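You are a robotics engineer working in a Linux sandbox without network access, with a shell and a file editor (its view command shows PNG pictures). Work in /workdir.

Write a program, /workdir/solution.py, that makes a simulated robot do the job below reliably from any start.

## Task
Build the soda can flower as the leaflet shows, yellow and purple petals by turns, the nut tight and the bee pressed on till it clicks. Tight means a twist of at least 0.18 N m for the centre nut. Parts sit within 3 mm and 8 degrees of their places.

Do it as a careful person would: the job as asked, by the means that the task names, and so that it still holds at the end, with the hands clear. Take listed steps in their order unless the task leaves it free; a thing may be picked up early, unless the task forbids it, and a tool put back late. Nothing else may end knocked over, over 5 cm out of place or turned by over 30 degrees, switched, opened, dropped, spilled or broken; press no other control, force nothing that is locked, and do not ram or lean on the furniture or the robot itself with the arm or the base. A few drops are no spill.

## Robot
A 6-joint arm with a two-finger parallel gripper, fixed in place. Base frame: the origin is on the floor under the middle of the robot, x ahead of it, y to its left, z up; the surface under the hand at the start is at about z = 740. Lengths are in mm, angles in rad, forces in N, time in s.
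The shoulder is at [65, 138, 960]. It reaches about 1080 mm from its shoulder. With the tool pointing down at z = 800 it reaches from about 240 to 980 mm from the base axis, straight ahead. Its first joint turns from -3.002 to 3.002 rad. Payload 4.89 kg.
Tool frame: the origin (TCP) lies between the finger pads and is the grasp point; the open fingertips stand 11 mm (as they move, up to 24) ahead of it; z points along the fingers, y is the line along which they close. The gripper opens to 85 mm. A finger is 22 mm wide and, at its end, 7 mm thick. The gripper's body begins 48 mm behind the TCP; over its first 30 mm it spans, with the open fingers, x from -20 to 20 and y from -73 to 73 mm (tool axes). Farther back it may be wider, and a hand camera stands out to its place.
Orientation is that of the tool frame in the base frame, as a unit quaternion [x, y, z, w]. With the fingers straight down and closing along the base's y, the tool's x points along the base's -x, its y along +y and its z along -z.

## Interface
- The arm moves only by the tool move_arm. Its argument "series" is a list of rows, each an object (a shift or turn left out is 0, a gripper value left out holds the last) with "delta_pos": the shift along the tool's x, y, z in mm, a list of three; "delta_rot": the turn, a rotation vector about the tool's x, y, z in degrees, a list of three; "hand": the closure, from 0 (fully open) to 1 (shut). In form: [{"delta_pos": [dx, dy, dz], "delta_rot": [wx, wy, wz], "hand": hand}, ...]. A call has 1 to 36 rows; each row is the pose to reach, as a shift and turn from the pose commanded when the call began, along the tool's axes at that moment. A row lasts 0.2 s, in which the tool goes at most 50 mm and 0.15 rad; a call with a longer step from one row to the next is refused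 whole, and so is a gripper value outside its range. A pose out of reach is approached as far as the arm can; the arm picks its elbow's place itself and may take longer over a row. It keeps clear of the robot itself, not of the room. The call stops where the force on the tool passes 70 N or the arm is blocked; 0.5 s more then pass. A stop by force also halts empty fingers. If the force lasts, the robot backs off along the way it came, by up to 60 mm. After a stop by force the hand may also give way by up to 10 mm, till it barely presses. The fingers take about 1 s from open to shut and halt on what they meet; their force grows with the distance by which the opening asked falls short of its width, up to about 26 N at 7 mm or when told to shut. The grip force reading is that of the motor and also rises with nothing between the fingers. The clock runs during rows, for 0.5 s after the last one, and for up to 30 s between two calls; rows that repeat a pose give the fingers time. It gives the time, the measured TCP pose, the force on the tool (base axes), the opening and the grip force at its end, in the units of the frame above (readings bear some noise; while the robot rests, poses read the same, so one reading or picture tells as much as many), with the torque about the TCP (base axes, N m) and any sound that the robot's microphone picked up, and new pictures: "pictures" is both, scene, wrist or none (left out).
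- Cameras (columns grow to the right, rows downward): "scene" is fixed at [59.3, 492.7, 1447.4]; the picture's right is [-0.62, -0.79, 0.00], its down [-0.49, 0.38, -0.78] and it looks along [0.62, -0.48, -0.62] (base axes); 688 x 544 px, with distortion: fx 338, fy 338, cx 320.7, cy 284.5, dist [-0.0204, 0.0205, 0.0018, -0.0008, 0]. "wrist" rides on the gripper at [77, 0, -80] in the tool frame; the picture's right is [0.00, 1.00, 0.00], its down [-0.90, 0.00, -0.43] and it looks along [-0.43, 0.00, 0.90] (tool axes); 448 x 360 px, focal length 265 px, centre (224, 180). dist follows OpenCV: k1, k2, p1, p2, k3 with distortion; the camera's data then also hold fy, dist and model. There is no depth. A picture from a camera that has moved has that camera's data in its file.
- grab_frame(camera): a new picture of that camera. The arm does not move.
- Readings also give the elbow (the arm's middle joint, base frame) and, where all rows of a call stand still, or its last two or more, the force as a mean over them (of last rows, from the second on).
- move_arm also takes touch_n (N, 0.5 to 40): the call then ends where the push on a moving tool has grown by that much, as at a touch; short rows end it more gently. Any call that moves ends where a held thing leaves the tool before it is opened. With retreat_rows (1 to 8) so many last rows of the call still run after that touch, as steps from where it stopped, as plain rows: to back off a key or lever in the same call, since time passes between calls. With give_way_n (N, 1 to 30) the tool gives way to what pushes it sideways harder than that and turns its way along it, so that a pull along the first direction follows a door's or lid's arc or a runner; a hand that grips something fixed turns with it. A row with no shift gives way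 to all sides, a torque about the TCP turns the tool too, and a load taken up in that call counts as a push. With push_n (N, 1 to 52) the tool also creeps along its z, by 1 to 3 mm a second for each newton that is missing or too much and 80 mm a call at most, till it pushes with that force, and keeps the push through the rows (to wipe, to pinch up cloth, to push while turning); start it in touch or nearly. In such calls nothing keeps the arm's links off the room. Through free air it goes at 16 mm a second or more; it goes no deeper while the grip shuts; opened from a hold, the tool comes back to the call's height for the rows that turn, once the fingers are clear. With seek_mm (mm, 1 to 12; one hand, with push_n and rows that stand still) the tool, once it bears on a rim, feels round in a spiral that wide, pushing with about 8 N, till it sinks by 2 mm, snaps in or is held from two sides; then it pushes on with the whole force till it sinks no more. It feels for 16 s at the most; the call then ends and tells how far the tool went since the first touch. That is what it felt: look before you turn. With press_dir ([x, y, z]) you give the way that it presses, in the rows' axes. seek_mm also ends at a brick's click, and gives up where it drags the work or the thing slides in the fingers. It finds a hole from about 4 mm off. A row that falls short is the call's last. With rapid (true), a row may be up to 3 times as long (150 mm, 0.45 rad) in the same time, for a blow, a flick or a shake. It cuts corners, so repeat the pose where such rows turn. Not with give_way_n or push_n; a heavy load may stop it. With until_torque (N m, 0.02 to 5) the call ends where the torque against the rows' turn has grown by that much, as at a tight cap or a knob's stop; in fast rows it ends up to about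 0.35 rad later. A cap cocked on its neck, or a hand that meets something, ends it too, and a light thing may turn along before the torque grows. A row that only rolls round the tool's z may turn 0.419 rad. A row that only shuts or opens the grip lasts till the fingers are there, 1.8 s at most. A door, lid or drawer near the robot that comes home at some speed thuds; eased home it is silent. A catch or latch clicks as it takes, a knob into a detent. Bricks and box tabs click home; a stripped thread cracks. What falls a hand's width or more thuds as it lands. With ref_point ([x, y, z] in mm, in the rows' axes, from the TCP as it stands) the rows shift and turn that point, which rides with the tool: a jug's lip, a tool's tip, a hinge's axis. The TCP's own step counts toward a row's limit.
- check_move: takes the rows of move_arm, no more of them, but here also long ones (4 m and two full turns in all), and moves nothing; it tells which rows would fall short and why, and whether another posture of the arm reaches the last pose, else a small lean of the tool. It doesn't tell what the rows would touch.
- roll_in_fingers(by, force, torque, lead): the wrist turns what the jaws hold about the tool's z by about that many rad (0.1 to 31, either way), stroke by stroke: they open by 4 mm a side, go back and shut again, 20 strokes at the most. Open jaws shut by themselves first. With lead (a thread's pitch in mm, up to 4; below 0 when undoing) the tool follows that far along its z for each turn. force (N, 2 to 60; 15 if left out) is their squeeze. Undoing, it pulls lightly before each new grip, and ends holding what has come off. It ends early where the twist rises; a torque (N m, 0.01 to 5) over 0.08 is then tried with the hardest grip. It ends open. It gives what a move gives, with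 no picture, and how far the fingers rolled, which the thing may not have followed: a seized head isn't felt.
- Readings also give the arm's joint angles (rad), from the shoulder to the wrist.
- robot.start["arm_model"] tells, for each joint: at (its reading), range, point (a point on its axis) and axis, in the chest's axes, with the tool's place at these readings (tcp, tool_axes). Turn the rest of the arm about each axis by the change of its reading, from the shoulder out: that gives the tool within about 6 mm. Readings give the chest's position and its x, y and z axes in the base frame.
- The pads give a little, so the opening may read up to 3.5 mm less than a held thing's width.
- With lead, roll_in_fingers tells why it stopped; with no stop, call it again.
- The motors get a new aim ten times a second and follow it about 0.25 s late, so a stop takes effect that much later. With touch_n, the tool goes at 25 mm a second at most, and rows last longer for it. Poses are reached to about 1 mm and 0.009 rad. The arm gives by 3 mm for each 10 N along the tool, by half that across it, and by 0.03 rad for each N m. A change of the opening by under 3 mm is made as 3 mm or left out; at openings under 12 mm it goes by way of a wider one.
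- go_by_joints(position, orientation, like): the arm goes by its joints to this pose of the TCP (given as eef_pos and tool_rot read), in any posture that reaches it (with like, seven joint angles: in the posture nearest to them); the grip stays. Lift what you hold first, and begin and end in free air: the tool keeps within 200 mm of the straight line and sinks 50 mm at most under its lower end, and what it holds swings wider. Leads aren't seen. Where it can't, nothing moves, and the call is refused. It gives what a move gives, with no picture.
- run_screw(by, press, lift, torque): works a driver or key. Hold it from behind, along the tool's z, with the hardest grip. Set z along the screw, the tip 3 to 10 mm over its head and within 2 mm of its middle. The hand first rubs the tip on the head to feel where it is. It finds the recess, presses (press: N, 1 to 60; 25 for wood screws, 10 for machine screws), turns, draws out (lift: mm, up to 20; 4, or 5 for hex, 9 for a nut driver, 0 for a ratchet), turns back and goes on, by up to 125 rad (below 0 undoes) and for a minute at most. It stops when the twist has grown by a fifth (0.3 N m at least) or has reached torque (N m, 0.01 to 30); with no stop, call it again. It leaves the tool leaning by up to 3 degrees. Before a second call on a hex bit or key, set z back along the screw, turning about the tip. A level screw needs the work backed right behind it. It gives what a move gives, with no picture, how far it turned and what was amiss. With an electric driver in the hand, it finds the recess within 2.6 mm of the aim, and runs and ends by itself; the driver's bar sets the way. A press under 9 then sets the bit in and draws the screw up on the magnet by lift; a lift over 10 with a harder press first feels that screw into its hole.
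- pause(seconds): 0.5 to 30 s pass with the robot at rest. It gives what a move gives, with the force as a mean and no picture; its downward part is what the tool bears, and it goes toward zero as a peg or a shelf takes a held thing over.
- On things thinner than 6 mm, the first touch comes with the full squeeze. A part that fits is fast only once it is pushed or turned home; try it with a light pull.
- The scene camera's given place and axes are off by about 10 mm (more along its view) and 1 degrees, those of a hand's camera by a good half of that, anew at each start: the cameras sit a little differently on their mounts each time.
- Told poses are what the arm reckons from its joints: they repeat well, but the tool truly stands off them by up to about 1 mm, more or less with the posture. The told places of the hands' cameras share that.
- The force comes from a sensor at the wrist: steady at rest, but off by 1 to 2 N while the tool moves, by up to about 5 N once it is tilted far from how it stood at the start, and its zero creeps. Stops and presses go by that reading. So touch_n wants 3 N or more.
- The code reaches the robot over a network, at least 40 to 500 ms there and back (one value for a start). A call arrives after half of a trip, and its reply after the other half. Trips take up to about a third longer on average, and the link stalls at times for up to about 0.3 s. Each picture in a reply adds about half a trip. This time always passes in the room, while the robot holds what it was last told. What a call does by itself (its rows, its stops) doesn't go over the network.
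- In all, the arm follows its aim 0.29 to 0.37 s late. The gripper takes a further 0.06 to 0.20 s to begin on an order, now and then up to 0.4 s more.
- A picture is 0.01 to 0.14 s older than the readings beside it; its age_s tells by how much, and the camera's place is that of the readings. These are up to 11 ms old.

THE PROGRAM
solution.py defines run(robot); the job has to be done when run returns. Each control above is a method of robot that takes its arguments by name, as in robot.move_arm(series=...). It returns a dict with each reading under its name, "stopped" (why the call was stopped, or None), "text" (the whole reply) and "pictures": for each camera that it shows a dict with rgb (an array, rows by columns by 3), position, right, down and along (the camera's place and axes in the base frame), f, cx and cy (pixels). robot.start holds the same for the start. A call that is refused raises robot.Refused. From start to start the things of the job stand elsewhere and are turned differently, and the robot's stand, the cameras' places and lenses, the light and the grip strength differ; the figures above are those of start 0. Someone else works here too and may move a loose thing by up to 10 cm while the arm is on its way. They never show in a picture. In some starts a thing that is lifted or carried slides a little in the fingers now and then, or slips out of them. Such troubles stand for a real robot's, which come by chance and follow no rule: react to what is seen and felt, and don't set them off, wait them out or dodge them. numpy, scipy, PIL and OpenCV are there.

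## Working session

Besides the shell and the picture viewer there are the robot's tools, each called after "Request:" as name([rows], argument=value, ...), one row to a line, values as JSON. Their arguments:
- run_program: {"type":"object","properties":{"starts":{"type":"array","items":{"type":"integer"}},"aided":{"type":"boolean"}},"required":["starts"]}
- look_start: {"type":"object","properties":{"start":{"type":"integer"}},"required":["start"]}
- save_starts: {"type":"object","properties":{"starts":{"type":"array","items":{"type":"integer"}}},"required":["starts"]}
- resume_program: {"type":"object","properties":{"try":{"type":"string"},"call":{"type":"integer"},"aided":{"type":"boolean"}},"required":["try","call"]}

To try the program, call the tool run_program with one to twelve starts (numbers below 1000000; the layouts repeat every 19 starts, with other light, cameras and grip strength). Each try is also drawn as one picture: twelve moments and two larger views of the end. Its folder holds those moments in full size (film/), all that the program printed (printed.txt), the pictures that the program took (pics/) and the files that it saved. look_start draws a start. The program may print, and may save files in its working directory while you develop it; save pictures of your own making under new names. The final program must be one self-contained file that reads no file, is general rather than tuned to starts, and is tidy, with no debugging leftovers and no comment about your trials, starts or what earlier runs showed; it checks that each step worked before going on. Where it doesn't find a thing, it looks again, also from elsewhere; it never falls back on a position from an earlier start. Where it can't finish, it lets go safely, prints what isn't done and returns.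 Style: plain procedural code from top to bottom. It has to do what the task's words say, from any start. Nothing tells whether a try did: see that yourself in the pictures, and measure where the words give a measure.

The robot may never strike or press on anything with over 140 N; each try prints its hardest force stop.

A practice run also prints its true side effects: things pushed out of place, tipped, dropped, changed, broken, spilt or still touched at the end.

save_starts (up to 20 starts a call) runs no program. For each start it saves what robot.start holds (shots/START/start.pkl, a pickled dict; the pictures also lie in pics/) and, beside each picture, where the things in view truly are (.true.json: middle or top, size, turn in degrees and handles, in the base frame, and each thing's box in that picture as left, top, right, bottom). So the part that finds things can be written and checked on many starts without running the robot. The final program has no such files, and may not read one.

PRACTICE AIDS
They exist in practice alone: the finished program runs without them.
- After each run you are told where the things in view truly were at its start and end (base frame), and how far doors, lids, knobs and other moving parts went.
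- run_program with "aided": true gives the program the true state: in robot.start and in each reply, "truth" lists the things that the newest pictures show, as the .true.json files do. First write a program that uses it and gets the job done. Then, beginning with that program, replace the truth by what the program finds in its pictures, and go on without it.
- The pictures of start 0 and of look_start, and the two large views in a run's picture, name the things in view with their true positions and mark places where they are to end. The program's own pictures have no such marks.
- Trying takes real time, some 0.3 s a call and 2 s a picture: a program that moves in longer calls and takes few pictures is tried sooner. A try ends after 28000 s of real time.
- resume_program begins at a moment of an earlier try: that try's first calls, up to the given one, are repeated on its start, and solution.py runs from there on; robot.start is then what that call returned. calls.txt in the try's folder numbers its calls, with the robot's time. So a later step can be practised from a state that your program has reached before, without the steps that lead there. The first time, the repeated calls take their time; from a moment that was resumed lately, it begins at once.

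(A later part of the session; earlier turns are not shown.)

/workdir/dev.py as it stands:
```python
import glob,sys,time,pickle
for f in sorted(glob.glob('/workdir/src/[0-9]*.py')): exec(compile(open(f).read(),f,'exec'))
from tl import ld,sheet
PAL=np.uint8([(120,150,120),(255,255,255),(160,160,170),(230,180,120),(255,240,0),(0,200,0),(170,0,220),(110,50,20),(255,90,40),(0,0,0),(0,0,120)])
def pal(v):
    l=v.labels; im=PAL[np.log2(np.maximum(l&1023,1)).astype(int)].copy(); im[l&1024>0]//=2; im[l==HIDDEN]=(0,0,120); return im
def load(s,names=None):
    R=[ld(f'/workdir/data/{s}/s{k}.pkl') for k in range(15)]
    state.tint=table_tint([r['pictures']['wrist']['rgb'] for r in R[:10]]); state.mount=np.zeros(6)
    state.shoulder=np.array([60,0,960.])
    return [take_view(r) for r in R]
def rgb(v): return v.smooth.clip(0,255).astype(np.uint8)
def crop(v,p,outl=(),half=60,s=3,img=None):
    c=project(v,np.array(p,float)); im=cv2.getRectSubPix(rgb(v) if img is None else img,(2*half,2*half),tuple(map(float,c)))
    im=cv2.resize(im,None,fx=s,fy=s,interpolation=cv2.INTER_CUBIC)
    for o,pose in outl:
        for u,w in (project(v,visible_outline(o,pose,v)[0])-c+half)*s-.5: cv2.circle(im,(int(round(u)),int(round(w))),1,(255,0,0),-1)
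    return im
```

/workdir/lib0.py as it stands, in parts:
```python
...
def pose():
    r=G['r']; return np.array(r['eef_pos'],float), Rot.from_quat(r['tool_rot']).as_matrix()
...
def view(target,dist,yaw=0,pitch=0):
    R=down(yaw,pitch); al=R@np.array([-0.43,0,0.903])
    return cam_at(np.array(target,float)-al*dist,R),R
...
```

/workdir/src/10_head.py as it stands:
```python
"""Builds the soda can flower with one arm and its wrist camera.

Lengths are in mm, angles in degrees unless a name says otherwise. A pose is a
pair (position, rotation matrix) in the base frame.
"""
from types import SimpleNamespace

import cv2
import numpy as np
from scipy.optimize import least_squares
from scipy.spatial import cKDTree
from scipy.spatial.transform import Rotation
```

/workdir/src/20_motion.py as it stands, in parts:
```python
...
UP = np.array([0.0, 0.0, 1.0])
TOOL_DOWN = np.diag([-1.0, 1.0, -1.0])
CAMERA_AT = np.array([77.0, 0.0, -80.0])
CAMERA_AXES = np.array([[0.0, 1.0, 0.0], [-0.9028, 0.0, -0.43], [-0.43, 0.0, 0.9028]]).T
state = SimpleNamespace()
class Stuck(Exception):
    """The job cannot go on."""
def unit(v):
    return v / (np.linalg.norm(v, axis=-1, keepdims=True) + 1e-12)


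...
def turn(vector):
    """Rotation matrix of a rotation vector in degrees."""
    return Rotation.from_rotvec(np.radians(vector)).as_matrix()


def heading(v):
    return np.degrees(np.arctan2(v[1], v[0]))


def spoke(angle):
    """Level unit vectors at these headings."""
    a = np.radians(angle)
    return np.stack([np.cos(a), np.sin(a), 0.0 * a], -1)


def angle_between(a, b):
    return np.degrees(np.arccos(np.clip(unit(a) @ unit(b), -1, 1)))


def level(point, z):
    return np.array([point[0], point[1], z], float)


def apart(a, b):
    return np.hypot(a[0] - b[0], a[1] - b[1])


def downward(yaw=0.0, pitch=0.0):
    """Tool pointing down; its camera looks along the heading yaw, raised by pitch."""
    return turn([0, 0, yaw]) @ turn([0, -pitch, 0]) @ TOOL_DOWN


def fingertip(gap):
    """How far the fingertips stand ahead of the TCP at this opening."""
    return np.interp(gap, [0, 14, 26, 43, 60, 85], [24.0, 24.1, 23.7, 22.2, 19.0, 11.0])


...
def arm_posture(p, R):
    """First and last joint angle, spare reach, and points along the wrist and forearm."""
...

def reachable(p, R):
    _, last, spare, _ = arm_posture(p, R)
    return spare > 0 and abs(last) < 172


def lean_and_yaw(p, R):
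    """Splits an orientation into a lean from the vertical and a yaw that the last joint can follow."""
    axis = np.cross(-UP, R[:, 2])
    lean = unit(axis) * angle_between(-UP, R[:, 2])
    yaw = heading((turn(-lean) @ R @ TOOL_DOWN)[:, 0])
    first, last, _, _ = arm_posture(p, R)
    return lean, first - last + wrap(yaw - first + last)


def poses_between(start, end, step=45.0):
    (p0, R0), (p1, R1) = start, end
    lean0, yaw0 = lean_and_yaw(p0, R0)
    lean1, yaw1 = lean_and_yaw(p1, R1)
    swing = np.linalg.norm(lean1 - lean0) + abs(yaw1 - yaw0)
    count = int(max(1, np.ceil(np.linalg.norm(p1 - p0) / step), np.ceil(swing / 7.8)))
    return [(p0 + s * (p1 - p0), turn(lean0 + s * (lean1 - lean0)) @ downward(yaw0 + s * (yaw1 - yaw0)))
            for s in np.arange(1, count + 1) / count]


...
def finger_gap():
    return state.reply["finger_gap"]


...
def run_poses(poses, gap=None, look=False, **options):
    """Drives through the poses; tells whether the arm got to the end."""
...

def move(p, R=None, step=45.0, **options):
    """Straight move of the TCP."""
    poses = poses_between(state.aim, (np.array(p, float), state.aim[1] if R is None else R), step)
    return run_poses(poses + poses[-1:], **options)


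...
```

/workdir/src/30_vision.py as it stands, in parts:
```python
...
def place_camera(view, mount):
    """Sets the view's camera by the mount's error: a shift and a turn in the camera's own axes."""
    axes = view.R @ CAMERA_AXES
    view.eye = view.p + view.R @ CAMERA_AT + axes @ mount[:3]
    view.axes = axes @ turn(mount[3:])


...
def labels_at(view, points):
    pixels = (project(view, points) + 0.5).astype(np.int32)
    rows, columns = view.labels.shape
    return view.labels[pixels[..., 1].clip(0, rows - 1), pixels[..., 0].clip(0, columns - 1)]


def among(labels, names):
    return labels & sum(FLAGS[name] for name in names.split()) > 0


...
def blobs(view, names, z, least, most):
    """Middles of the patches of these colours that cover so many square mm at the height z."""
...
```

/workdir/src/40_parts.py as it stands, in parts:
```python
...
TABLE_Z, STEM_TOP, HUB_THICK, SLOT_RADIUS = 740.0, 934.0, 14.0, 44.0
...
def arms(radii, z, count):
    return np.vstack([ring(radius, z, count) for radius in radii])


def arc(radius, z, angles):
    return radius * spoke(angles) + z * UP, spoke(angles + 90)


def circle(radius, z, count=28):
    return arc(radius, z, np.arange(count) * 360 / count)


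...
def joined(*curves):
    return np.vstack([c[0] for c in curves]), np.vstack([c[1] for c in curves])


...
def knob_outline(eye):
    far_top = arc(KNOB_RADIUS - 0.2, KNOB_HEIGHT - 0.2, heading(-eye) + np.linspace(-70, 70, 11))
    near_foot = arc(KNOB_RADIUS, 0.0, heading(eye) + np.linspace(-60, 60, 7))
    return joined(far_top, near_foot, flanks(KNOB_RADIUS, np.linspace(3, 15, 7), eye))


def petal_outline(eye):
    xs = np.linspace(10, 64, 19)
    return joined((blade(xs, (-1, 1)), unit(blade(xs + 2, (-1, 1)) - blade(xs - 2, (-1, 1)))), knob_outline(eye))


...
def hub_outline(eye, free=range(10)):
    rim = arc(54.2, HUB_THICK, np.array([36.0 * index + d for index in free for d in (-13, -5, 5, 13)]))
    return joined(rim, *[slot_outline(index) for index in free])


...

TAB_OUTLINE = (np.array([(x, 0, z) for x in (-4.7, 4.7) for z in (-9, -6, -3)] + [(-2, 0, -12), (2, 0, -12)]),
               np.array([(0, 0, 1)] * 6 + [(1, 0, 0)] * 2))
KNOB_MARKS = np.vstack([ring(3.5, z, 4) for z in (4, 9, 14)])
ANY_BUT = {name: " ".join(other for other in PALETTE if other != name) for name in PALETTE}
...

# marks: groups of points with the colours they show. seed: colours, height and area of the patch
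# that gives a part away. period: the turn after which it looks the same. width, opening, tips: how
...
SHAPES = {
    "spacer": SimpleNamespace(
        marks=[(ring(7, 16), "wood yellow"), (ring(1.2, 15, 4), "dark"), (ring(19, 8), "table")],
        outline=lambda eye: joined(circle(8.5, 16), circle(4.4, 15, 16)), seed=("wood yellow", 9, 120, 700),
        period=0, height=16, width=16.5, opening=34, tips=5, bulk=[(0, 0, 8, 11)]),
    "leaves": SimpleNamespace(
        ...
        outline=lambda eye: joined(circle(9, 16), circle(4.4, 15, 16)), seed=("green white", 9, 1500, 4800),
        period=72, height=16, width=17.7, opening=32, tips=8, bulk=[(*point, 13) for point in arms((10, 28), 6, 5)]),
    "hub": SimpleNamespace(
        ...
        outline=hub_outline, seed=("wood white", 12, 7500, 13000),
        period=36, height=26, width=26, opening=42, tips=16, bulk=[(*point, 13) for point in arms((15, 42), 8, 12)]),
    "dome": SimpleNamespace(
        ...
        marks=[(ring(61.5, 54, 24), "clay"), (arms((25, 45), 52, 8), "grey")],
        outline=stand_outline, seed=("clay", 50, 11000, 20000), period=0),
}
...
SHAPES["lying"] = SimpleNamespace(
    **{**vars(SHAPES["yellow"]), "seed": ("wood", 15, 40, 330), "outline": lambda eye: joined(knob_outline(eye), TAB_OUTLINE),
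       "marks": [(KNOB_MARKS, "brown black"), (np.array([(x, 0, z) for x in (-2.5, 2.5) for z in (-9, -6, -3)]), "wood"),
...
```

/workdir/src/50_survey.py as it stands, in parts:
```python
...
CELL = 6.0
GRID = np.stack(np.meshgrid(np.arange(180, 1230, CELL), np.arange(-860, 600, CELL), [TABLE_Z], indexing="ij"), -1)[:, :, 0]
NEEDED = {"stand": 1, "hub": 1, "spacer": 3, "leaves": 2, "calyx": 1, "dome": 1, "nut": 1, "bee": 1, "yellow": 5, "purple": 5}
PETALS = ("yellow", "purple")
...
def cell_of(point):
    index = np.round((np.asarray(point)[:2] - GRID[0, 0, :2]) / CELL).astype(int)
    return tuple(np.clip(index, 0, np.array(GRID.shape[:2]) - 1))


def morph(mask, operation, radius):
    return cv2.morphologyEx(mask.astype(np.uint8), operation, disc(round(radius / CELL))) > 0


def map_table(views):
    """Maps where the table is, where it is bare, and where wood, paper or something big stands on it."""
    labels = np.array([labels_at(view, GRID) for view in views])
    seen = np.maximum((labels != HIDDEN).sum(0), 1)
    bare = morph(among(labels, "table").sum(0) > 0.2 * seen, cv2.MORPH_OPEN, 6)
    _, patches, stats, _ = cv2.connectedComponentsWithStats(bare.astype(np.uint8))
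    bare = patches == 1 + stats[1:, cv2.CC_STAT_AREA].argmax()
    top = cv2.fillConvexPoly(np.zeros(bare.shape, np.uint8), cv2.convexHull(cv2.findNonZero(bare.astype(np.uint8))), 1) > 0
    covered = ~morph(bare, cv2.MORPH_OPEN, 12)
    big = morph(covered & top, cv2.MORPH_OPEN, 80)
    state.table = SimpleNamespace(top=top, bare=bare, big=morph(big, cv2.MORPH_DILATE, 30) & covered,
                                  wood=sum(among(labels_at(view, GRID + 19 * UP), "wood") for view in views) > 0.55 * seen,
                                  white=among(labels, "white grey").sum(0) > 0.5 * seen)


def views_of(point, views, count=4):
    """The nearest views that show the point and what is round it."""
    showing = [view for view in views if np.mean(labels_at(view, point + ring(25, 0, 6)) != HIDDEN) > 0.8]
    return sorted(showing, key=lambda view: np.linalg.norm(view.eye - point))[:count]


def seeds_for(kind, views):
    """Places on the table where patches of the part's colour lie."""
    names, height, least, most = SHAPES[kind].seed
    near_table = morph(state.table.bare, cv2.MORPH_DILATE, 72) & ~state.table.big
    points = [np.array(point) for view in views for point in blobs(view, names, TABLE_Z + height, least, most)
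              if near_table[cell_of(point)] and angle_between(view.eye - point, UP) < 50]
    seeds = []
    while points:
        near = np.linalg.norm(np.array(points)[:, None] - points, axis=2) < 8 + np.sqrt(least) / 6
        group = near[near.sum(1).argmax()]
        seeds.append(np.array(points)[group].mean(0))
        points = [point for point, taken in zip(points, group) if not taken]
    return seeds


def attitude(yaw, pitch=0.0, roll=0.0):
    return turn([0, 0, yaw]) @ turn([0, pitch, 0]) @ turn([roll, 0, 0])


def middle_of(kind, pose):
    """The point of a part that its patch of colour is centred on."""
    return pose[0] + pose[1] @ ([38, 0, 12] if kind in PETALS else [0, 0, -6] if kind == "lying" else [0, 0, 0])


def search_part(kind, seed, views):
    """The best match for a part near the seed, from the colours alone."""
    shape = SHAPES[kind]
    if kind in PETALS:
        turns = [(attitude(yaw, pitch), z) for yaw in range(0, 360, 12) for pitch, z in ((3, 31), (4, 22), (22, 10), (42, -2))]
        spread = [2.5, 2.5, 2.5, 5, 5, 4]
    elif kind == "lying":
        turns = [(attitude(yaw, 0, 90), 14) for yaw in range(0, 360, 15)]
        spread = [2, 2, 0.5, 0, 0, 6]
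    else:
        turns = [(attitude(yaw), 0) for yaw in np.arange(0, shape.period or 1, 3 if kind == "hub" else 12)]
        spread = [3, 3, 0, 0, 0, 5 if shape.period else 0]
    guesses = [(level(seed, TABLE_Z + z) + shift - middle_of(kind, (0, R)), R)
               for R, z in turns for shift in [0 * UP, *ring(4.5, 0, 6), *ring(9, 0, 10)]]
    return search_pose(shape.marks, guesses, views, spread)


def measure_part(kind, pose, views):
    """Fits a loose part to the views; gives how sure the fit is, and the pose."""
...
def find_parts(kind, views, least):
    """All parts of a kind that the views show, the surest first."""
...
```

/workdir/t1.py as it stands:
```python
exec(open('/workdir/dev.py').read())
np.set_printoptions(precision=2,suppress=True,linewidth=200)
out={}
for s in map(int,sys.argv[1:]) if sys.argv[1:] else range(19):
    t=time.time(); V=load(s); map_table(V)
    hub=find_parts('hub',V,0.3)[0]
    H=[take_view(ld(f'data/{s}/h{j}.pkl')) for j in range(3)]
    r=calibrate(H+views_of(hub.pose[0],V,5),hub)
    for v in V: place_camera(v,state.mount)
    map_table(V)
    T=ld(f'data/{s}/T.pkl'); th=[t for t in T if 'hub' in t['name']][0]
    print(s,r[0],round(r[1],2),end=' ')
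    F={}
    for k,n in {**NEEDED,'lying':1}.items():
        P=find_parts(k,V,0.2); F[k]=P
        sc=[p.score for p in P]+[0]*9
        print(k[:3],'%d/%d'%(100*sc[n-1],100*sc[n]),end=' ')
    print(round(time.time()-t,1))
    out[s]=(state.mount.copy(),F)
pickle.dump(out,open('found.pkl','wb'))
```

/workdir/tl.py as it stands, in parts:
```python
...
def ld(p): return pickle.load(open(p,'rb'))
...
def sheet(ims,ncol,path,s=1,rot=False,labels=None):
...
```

View /workdir/v/a.png

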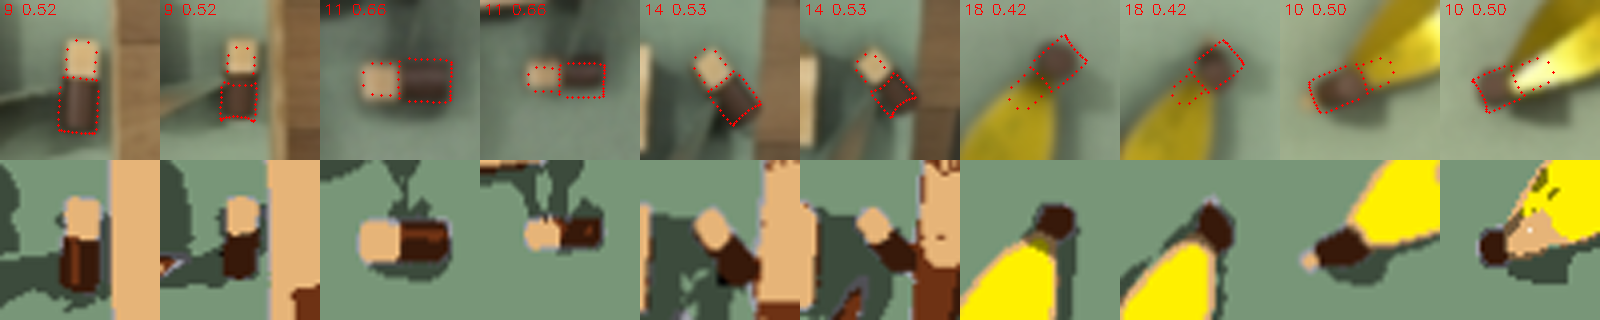

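```bash
cd /workdir
python3 - <<'E'
s=open('src/40_parts.py').read()
a=s.index('TAB_OUTLINE = ('); b=s.index('KNOB_MARKS =')
s=s[:a]+s[b:]
s=s.replace('''def petal_outline(eye):''','''def tab_outline(eye):
    """The tab's two outer edges and the lower end of the face that is turned to the eye."""
    corners = np.array([(x, y, 0.0) for x in (-4.7, 4.7) for y in (-2.2, 2.2)])
    corners = corners[np.argsort(np.cross(unit(eye), unit(eye - corners))[:, 2])]
    sides = [corner + z * UP for corner in corners[[0, -1]] for z in (-10, -8, -6, -4)]
    near = np.sign(eye[0]) * np.array([4.7, 0, 0]) if abs(eye[0]) > abs(eye[1]) else np.sign(eye[1]) * np.array([0, 2.2, 0])
    along = unit(np.cross(UP, near))
    return np.array(sides + [near + s * along - 12 * UP for s in (-1, 0, 1)]), np.array([UP] * 8 + [along] * 3)


def petal_outline(eye):''')
s=s.replace("joined(knob_outline(eye), TAB_OUTLINE)","joined(knob_outline(eye), tab_outline(eye))")
s=s.replace('''    rim = arc(54.2, HUB_THICK, np.array([36.0 * index + d for index in free for d in (-13, -5, 5, 13)]))''',
'''    rim = arc(54.2, HUB_THICK, np.array([36.0 * index + d for index in range(10)
                                         for d in ((-13, -5, 5, 13) if index in free else (-15, -12, 12, 15))]))''')
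s=s.replace("bulk=[(*point, 13) for point in arms((15, 42), 8, 12)]","bulk=[(*point, 7) for point in arms((24, 37, 48), 7, 20)] + [(0, 0, 13, 14)]")
s=s.replace('''outline=stand_outline, seed=("clay", 50, 11000, 20000), period=0),''','''outline=stand_outline, seed=("clay", 50, 11000, 20000), period=0,
        bulk=[(*point, 14) for z in (14, 40) for point in arms((25, 52), z, 20)] + [(0, 0, z, 5) for z in range(60, 191, 10)]),''')
s=s.replace('opening=32, tips=8,','opening=30, tips=9,')
import re
s=re.sub(r'seed=(\([^()]*\))',r'seeds=[\1]',s)
s=s.replace('"seed": ("wood", 15, 40, 330)','"seeds": [("wood", 15, 40, 330), ("brown", 15, 80, 400)]').replace("seed: colours","seeds: colours")
open('src/40_parts.py','w').write(s)

s=open('src/50_survey.py').read()
a=s.index('def map_table'); b=s.index('def views_of')
s=s[:a]+'''def map_table(views):
    """Maps where the table is, where it is bare, and where wood, paper or something big stands on it."""
    labels = np.array([labels_at(view, GRID) for view in views])
    seen = np.maximum((labels != HIDDEN).sum(0), 1)
    bare = morph(among(labels, "table").sum(0) > 0.2 * seen, cv2.MORPH_OPEN, 6)
    _, patches, stats, _ = cv2.connectedComponentsWithStats(bare.astype(np.uint8))
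    bare = patches == 1 + stats[1:, cv2.CC_STAT_AREA].argmax()
    corners = cv2.boxPoints(cv2.minAreaRect(cv2.findNonZero(bare.astype(np.uint8))))
    top = cv2.fillConvexPoly(np.zeros(bare.shape, np.uint8), np.round(corners).astype(np.int32), 1) > 0
    covered = top & ~morph(bare, cv2.MORPH_OPEN, 12)
    big = morph(morph(covered, cv2.MORPH_OPEN, 80), cv2.MORPH_DILATE, 36) & covered
    wood = sum(among(labels_at(view, GRID + 19 * UP), "wood") for view in views) > 0.55 * seen
    state.table = SimpleNamespace(top=top, bare=bare, big=big, wood=wood, white=among(labels, "white grey").sum(0) > 0.5 * seen)


'''+s[b:]
a=s.index('def seeds_for'); b=s.index('def attitude')
s=s[:a]+'''def seeds_for(kind, views):
    """Places on the table where patches of the part's colours lie."""
    near_table = morph(state.table.bare, cv2.MORPH_DILATE, 72) & ~state.table.big
    seeds = []
    for names, height, least, most in SHAPES[kind].seeds:
        points = np.array([point for view in views for point in blobs(view, names, TABLE_Z + height, least, most)
                           if near_table[cell_of(point)] and angle_between(view.eye - point, UP) < 50])
        while len(points):
            near = np.linalg.norm(points[:, None] - points, axis=2) < 8 + np.sqrt(least) / 6
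            group = near[near.sum(1).argmax()]
            seeds.append(points[group].mean(0))
            points = points[~group]
    return seeds


'''+s[b:]
s=s.replace('[0, 0, -6] if kind == "lying" else [0, 0, 0]','[0, 0, 2] if kind == "lying" else [0, 0, 0]')
a=s.index('def attitude'); b=s.index('def middle_of'); s=s[:a]+s[b:]
open('src/50_survey.py','w').write(s)

s=open('src/20_motion.py').read()
s=s.replace('''def downward(yaw''','''def attitude(yaw, pitch=0.0, roll=0.0):
    return turn([0, 0, yaw]) @ turn([0, pitch, 0]) @ turn([roll, 0, 0])


def compose(outer, inner):
    return outer[0] + outer[1] @ inner[0], outer[1] @ inner[1]


def inverse(pose):
    return -pose[1].T @ pose[0], pose[1].T


def shifted(pose, shift):
    return pose[0] + shift, pose[1]


def backed(pose, distance):
    """The tool pose drawn back along its fingers."""
    return shifted(pose, -distance * pose[1][:, 2])


def swing(a, b):
    """The angle between two orientations."""
    return np.degrees(np.arccos(np.clip((np.trace(a.T @ b) - 1) / 2, -1, 1)))


def downward(yaw''')
s=s.replace("return turn([0, 0, yaw]) @ turn([0, -pitch, 0]) @ TOOL_DOWN","return attitude(yaw, -pitch) @ TOOL_DOWN")
s=s.replace("swing = np.linalg","sweep = np.linalg").replace("np.ceil(swing / 7.8)","np.ceil(sweep / 7.8)")
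a=s.index('def reachable'); b=s.index('def lean_and_yaw'); s=s[:a]+s[b:]
a=s.index('def move(p')
s=s[:a]+'''def move(pose, step=45.0, **options):
    """Straight move of the TCP."""
    poses = poses_between(state.aim, pose, step)
    return run_poses(poses + poses[-1:], **options)


def feel(pose, step=4.5):
    """Slow straight move that ends at a touch; tells whether it met nothing."""
    return run_poses(poses_between(state.aim, pose, step), touch_n=4)


def set_gap(gap, look=False):
    run_poses([state.aim], gap=gap, look=look)
    return finger_gap()


'''
open('src/20_motion.py','w').write(s)
s=open('src/10_head.py').read()
s=s.replace("from scipy.spatial.transform","from scipy.spatial.distance import cdist\nfrom scipy.spatial.transform")
open('src/10_head.py','w').write(s)
E
cat > src/60_plan.py <<'E'
# ---------------------------------------------------------------- keeping clear

ROOMY = 10.0


def spheres_of(kind, pose):
    bulk = np.array(SHAPES[kind].bulk, float)
    return np.column_stack([bulk[:, :3] @ pose[1].T + pose[0], bulk[:, 3]])


def footprint(spheres, margin):
    mask = np.zeros(GRID.shape[:2], np.uint8)
    for sphere in spheres:
        cv2.circle(mask, [int(index) for index in cell_of(sphere)[::-1]], round((sphere[3] + margin) / CELL), 1, -1)
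    return mask > 0


def scenery(without=None, built=None):
    """Spheres round the stand, what is built on it and the loose parts."""
    things = [("stand", (state.stand, np.eye(3)))]
    things += [(kind, shifted(pose, state.stand)) for kind, pose in (state.built.values() if built is None else built)]
    things += [(part.kind, part.pose) for part in state.loose if part is not without]
    return np.vstack([spheres_of(kind, pose) for kind, pose in things])


def map_obstacles():
    """Fills racks, leaning leaflets, the wall and all unknown things with points."""
    table = state.table
    solid = table.top & ~table.bare
    rack = morph(solid & table.wood & ~table.big, cv2.MORPH_OPEN, 6)
    for part in state.loose:
        rack &= part.kind in PETALS or ~footprint(spheres_of(part.kind, part.pose), 8 if part.kind == "lying" else 14)
    other = morph(solid & ~footprint(scenery(), 14) & ~morph(rack, cv2.MORPH_DILATE, 18), cv2.MORPH_OPEN, 12)
    paper = other & table.big & (cv2.blur(table.white.astype(np.float32), (9, 9)) > 0.25)
    height = np.where(other, 910.0, np.where(rack, 758.0, 0.0))
    depth = np.zeros(paper.shape[1])
    for row in range(len(paper)):
        depth = (depth + CELL) * other[row]
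        height[row] = np.where(paper[row], np.minimum(TABLE_Z + 1.8 * depth, 1020), height[row])
    wall = np.nonzero(table.bare.any(1))[0].max() + 2
    height[wall:wall + 1] = 1400
    tops = np.column_stack([GRID[height > 0][:, :2], height[height > 0]])
    rim = height - cv2.erode(height, np.ones((3, 3), np.uint8)) > 15
    sides = [GRID[rim & (height > z)] + (z - TABLE_Z) * UP for z in range(750, 1400, 10)]
    state.obstacles = cKDTree(np.vstack([tops, *sides, [(0, 0, 0)]]))


def hand_spheres(gap):
    """Spheres round the hand in the tool frame; the first twelve are the fingertips."""
    half, tip = gap / 2, fingertip(gap)
    spheres = [(x, s * (half + 3.5), tip - z, 3.5) for s in (-1, 1) for x in (-7.5, 0, 7.5) for z in (3.5, 11)]
    for s in (-1, 1):
        spheres += [(x, s * (half + 7), tip - 22, 7) for x in (-5, 5)]
        spheres += [(0, s * (half + 12), tip - 38, 13), (0, s * max(half + 16, 38), -38, 18),
                    (0, s * (40 + 0.15 * gap), -62, 22), (0, s * 18, -68, 22)]
    return np.array(spheres + [(0, 0, z, 42) for z in (-112, -145, -180, -212)] + [(82, 0, -92, 27), (52, 0, -104, 20)])


def clearance(pose, gap, spheres, load=None):
    """Room in mm round hand, wrist and load at a tool pose; below zero where it collides or is out of reach."""
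    p, R = pose
    _, last, spare, links = arm_posture(p, R)
    if spare < 0 or abs(last) > 172:
        return -1000.0
    body = hand_spheres(gap) if load is None else np.vstack([hand_spheres(gap), load])
    centres = np.vstack([p + body[:, :3] @ R.T, links])
    room = np.minimum(state.obstacles.query(centres, distance_upper_bound=120)[0], centres[:, 2] - TABLE_Z)
    room = np.minimum(room, (cdist(centres, spheres[:, :3]) - spheres[:, 3]).min(1)) - np.r_[body[:, 3], [60] * len(links)]
    room[:12] = np.where(room[:12] < 2, 4 * room[:12] + 4, room[:12] + 10)
    return room.min()


def within_reach(pose, z, pull=0.0):
    """The pose lifted to the height z and drawn towards the robot until the arm reaches it."""
    inward = -unit(level(pose[0] - state.shoulder, 0))
    p = level(pose[0], max(z, pose[0][2])) + pull * inward
    for _ in range(25):
        if arm_posture(p, pose[1])[2] < 12:
            p = p + 12 * inward
    return p, pose[1]


def travel(goal, gap=None, look=False):
    """Goes to a tool pose by the first way that has room; tells whether the arm got there."""
    start, spheres = state.aim, scenery()
    width = max(finger_gap(), gap or 0)
    load = spheres_of(state.load.kind, state.load.held) if state.load else None
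    wanted = min(18, clearance(start, width, spheres, load) - 1, clearance(goal, width, spheres, load) - 1)
    ways = [[]] + [[within_reach(start, z, pull), within_reach(goal, z, pull)]
                   for pull in (0, 60, 160) for z in (max(start[0][2], goal[0][2], 880), 1010, 1070)]
    best_room, best_poses = -np.inf, None
    for way in ways:
        corners = [start] + [via for via in way if min(np.linalg.norm(via[0] - end[0]) for end in (start, goal)) > 3] + [goal]
        legs = list(zip(corners, corners[1:]))
        room = min(clearance(pose, width, spheres, load) for leg in legs for pose in poses_between(*leg, step=18))
        if room > best_room:
            best_room, best_poses = room, [pose for leg in legs for pose in poses_between(*leg) + [leg[1]]]
        if room >= wanted:
            break
    if best_room < min(wanted, 0) - 3:
        raise Stuck("the arm has no free way")
    return run_poses(best_poses, gap=gap, look=look)


def roomiest(options, room_of):
    """Of (penalty, choice) pairs the choice with the least penalty, counting lack of room as one too."""
    best_cost, best = np.inf, None
    for penalty, choice in sorted(options, key=lambda option: option[0]):
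        if penalty >= best_cost:
            break
        room = room_of(choice)
        if room > 0 and penalty + 3 * max(0.0, ROOMY - room) < best_cost:
            best_cost, best = penalty + 3 * max(0.0, ROOMY - room), choice
    return best, best_cost


def viewpoint(target, towards_eye, distance, gap=85):
    """A free tool pose whose camera looks at the target from about this direction."""
    options = []
    for yaw in range(-180, 180, 20):
        for pitch in (-30, -18, -6, 6, 18):
            R = downward(yaw, pitch)
            back = -R @ CAMERA_AXES[:, 2]
            for extra in (0, 50, 110):
                penalty = angle_between(back, towards_eye) + 0.15 * extra + 0.04 * swing(R, state.aim[1])
                options.append((penalty, (target + (distance + extra) * back - R @ CAMERA_AT, R)))
    spheres = scenery()
    return roomiest(options, lambda pose: clearance(pose, gap, spheres) - 10)[0]


# ---------------------------------------------------------------- the flower's plan

STACK = [("spacer", 52), ("leaves", 68), ("spacer", 80), ("leaves", 96), ("spacer", 108), ("calyx", 124), ("hub", 140)]
SEATS = {"dome": 153.5, "nut": 167.5, "bee": 184.0}


def slot_pose(index, hub):
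    return compose(hub, (SLOT_RADIUS * spoke(36 * index) + HUB_THICK * UP, attitude(36 * index)))


def whole_flower():
    """All parts up to the petals at their places, relative to the stand."""
    stack = [(kind, (z * UP, attitude(state.axis))) for kind, z in STACK]
    return stack + [(PETALS[index % 2], slot_pose(index, stack[-1][1])) for index in range(10)]


def hub_pose():
    return shifted(state.built["hub"][1], state.stand)


def places_for(kind):
    """The poses on the flower that the part may take now, each with its name."""
    if kind in PETALS:
        return [(index, slot_pose(index, hub_pose())) for index in range(PETALS.index(kind), 10, 2) if index not in state.built]
    yaw = heading(hub_pose()[1][:, 0]) if "hub" in state.built else state.axis
    period = 72 if kind == "bee" else SHAPES[kind].period or 12
    return [(kind, (level(state.stand, STEM_TOP + 5), attitude(yaw + offset))) for offset in range(0, 360, period)]


def grips_for(part):
    """Tool poses in the part's frame by which it can be taken, each with a penalty."""
    shape = SHAPES[part.kind]
    tip = fingertip(shape.width)
    if is_lying(part):
        up = np.array([0.0, np.sign(part.pose[1][2, 1]), 0.0])
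        grips = []
        for lean in (25, 12, 0, 35):
            z = -np.cos(np.radians(lean)) * up - np.sin(np.radians(lean)) * UP
            wide = np.cos(np.radians(lean)) * UP - np.sin(np.radians(lean)) * up
            point = 7.5 * UP + np.interp(lean, [0, 25, 45], [-4.5, -1.5, 3]) * up + 11 * wide
            grips += [(abs(lean - 25) / 4, (point - tip * z, np.column_stack([s * wide, np.cross(z, s * wide), z]))) for s in (-1, 1)]
        return grips
    if part.kind in PETALS:
        yaws = [(side + offset, abs(offset) / 3 + side / 12) for side in (0, 180) for offset in (0, -12, 12, -24, 24)]
    elif part.kind == "leaves":
        yaws = [(side + offset, abs(offset) / 3) for side in (0, 180) for offset in (0, -15, 15, -30, 30)]
    elif part.kind == "bee":
        yaws = [(0, 0), (180, 0)]
    else:
        yaws = [(yaw, 0) for yaw in range(0, 360, 12)]
    grips = []
    for pitch in (0, -10, 10, -20, 20):
        point = (shape.tips + max(0.0, 11 * np.sin(np.radians(abs(pitch))) - 1)) * UP
        for yaw, penalty in yaws:
            R = downward(yaw, pitch)
            grips.append((penalty + abs(pitch) * (1.0 if part.kind in PETALS else 2.5), (point - tip * R[:, 2], R)))
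    return grips


def is_lying(part):
    return part.kind == "lying" or part.kind in PETALS and abs(part.pose[1][2, 1]) > 0.75


def grip_room(part, grip, spheres):
    tool = compose(part.pose, grip)
    return min(clearance(backed(tool, distance), SHAPES[part.kind].opening, spheres) for distance in (0, 15, 35, 60))


def place_room(kind, tool, spheres):
    gap = SHAPES[kind].opening if kind in PETALS else SHAPES[kind].width
    return min(clearance(shifted(tool, height * UP), gap, spheres) for height in (1, 30))


def choose_grip(part, places=None, built=None):
    """The best grip that has room on the table and, if places are given, at one of them; and its cost."""
    spheres = scenery(part, built)

    def room_of(grip):
        room = grip_room(part, grip, spheres)
        if room > 0 and places and not any(place_room(part.kind, compose(pose, grip), spheres) > 0 for _, pose in places):
            return -1.0
        return room

    def awkwardness(grip):
        return abs(arm_posture(*compose(part.pose, grip))[1]) / 60

    return roomiest([(penalty + awkwardness(grip), grip) for penalty, grip in grips_for(part)], room_of)


def free_spot(part):
    """The nearest bare place on the table with plenty of room, well away from the flower."""
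    bare = state.table.bare & ~footprint(scenery(part), 0)
    room = cv2.distanceTransform(np.pad(bare, 1).astype(np.uint8), cv2.DIST_L2, 5)[1:-1, 1:-1] * CELL
    reach = np.hypot(GRID[..., 0], GRID[..., 1])
    cost = np.linalg.norm(GRID - part.pose[0], axis=2) + 12 * np.maximum(0, 105 - room)
    cost += 12 * np.maximum(0, 290 - np.linalg.norm(GRID - state.stand, axis=2)) + 12 * np.maximum(0, abs(reach - 620) - 190)
    return GRID.reshape(-1, 3)[np.where(room > 45, cost, np.inf).argmin()]


E
cat > t3.py <<'E'
exec(open('/workdir/dev.py').read())
out=ld('found.pkl'); ims=[]
for s in map(int,sys.argv[1:]) if sys.argv[1:] else range(19):
    m,F=out[s]; V=load(s)
    for v in V: place_camera(v,m)
    map_table(V); state.stand=level(F['stand'][0].pose[0],740); state.built={}; state.load=None
    state.loose=[p for k,n in NEEDED.items() if k!='stand' for p in F[k][:n] if p.score>.6]
    miss=10-sum(p.kind in PETALS for p in state.loose)
    L=[p for p in find_parts('lying',V,.3) if all(apart(p.pose[0],q.pose[0])>20 for q in state.loose)]
    state.loose+=L[:miss]
    t=time.time(); map_obstacles(); state.axis=arm_posture(state.stand+200*UP,downward())[0]+18
    o=[]
    for p in state.loose:
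        late=p.kind in('yellow','purple','dome','nut','bee')
        g,c=choose_grip(p,None,whole_flower() if late else whole_flower()[:6]); g0,c0=choose_grip(p)
        if c>8: o.append('%s(%d,%d) %.0f/%.0f'%(p.kind[:3],*p.pose[0][:2],c,c0))
    print(s,miss,[round(p.score,2) for p in L[:3]],*o,round(time.time()-t,1))
    im=np.zeros(GRID.shape,np.uint8); im[state.table.bare]=(60,90,60)
    P=state.obstacles.data; P=P[np.argsort(P[:,2])]; I=np.round((P[:,:2]-GRID[0,0,:2])/CELL).astype(int).clip(0,np.array(GRID.shape[:2])-1)
    im[I[:,0],I[:,1]]=cv2.applyColorMap(((P[:,2]-740)/300*255).clip(0,255).astype(np.uint8)[None],cv2.COLORMAP_JET)[0][:,::-1]
    im[footprint(scenery(),0)]=(255,255,255); ims.append(im)
sheet(ims,5,'v/a.png',1.4,True,list(range(19)))
E
python3 t3.py
```

```text
0 0 [np.float64(0.34), np.float64(0.31)] nut(541,59) 50/0 pur(648,162) 8/0 pur(711,114) 25/0 pur(836,273) 11/11 0.5
1 0 [] cal(994,-244) 50/50 pur(769,175) 24/0 0.5
2 0 [] lea(910,-383) 26/26 cal(854,-574) 50/50 nut(654,-141) 48/0 bee(692,-299) 26/1 pur(688,-34) 24/0 0.7
3 0 [] nut(559,-77) 25/0 pur(694,68) 41/1 0.6
4 0 [np.float64(0.4)] pur(626,3) 24/0 0.5
5 0 [] spa(946,-362) 25/25 yel(405,199) 12/12 pur(624,2) 59/1 0.5
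6 0 [np.float64(0.36), np.float64(0.35)] yel(578,-31) 9/2 pur(646,11) 15/1 0.5
7 0 [] spa(851,-521) 25/25 dom(592,-283) 16/0 nut(519,-115) 25/0 bee(789,-134) inf/0 pur(766,194) 17/17 0.6
8 0 [] 0.4
9 1 [np.float64(0.53)] cal(829,-493) 25/25 0.5
10 0 [np.float64(0.35), np.float64(0.35)] lea(900,-405) 26/26 pur(869,34) 56/1 0.5
11 1 [np.float64(0.66)] nut(397,11) 36/0 yel(515,27) 57/0 0.6
12 0 [np.float64(0.31)] lea(963,-187) 26/26 nut(583,86) 25/0 bee(562,-14) 10/0 0.5
13 0 [np.float64(0.31)] lea(724,-111) 11/1 nut(515,36) 20/0 pur(572,77) 44/1 pur(798,296) 10/10 0.6
14 1 [np.float64(0.55), np.float64(0.35)] lea(943,-280) 25/25 nut(703,108) 26/0 bee(768,-55) inf/0 yel(641,122) 48/2 0.6
15 0 [] bee(627,-67) inf/1 pur(730,68) 14/0 0.4
16 0 [] lea(923,-341) 31/31 bee(480,-299) 72/0 0.5
17 0 [] lea(949,-380) 51/51 yel(746,26) 25/3 pur(837,29) 30/1 0.5
18 1 [np.float64(0.42), np.float64(0.32)] bee(671,-120) inf/14 pur(800,119) 38/2 0.5
```

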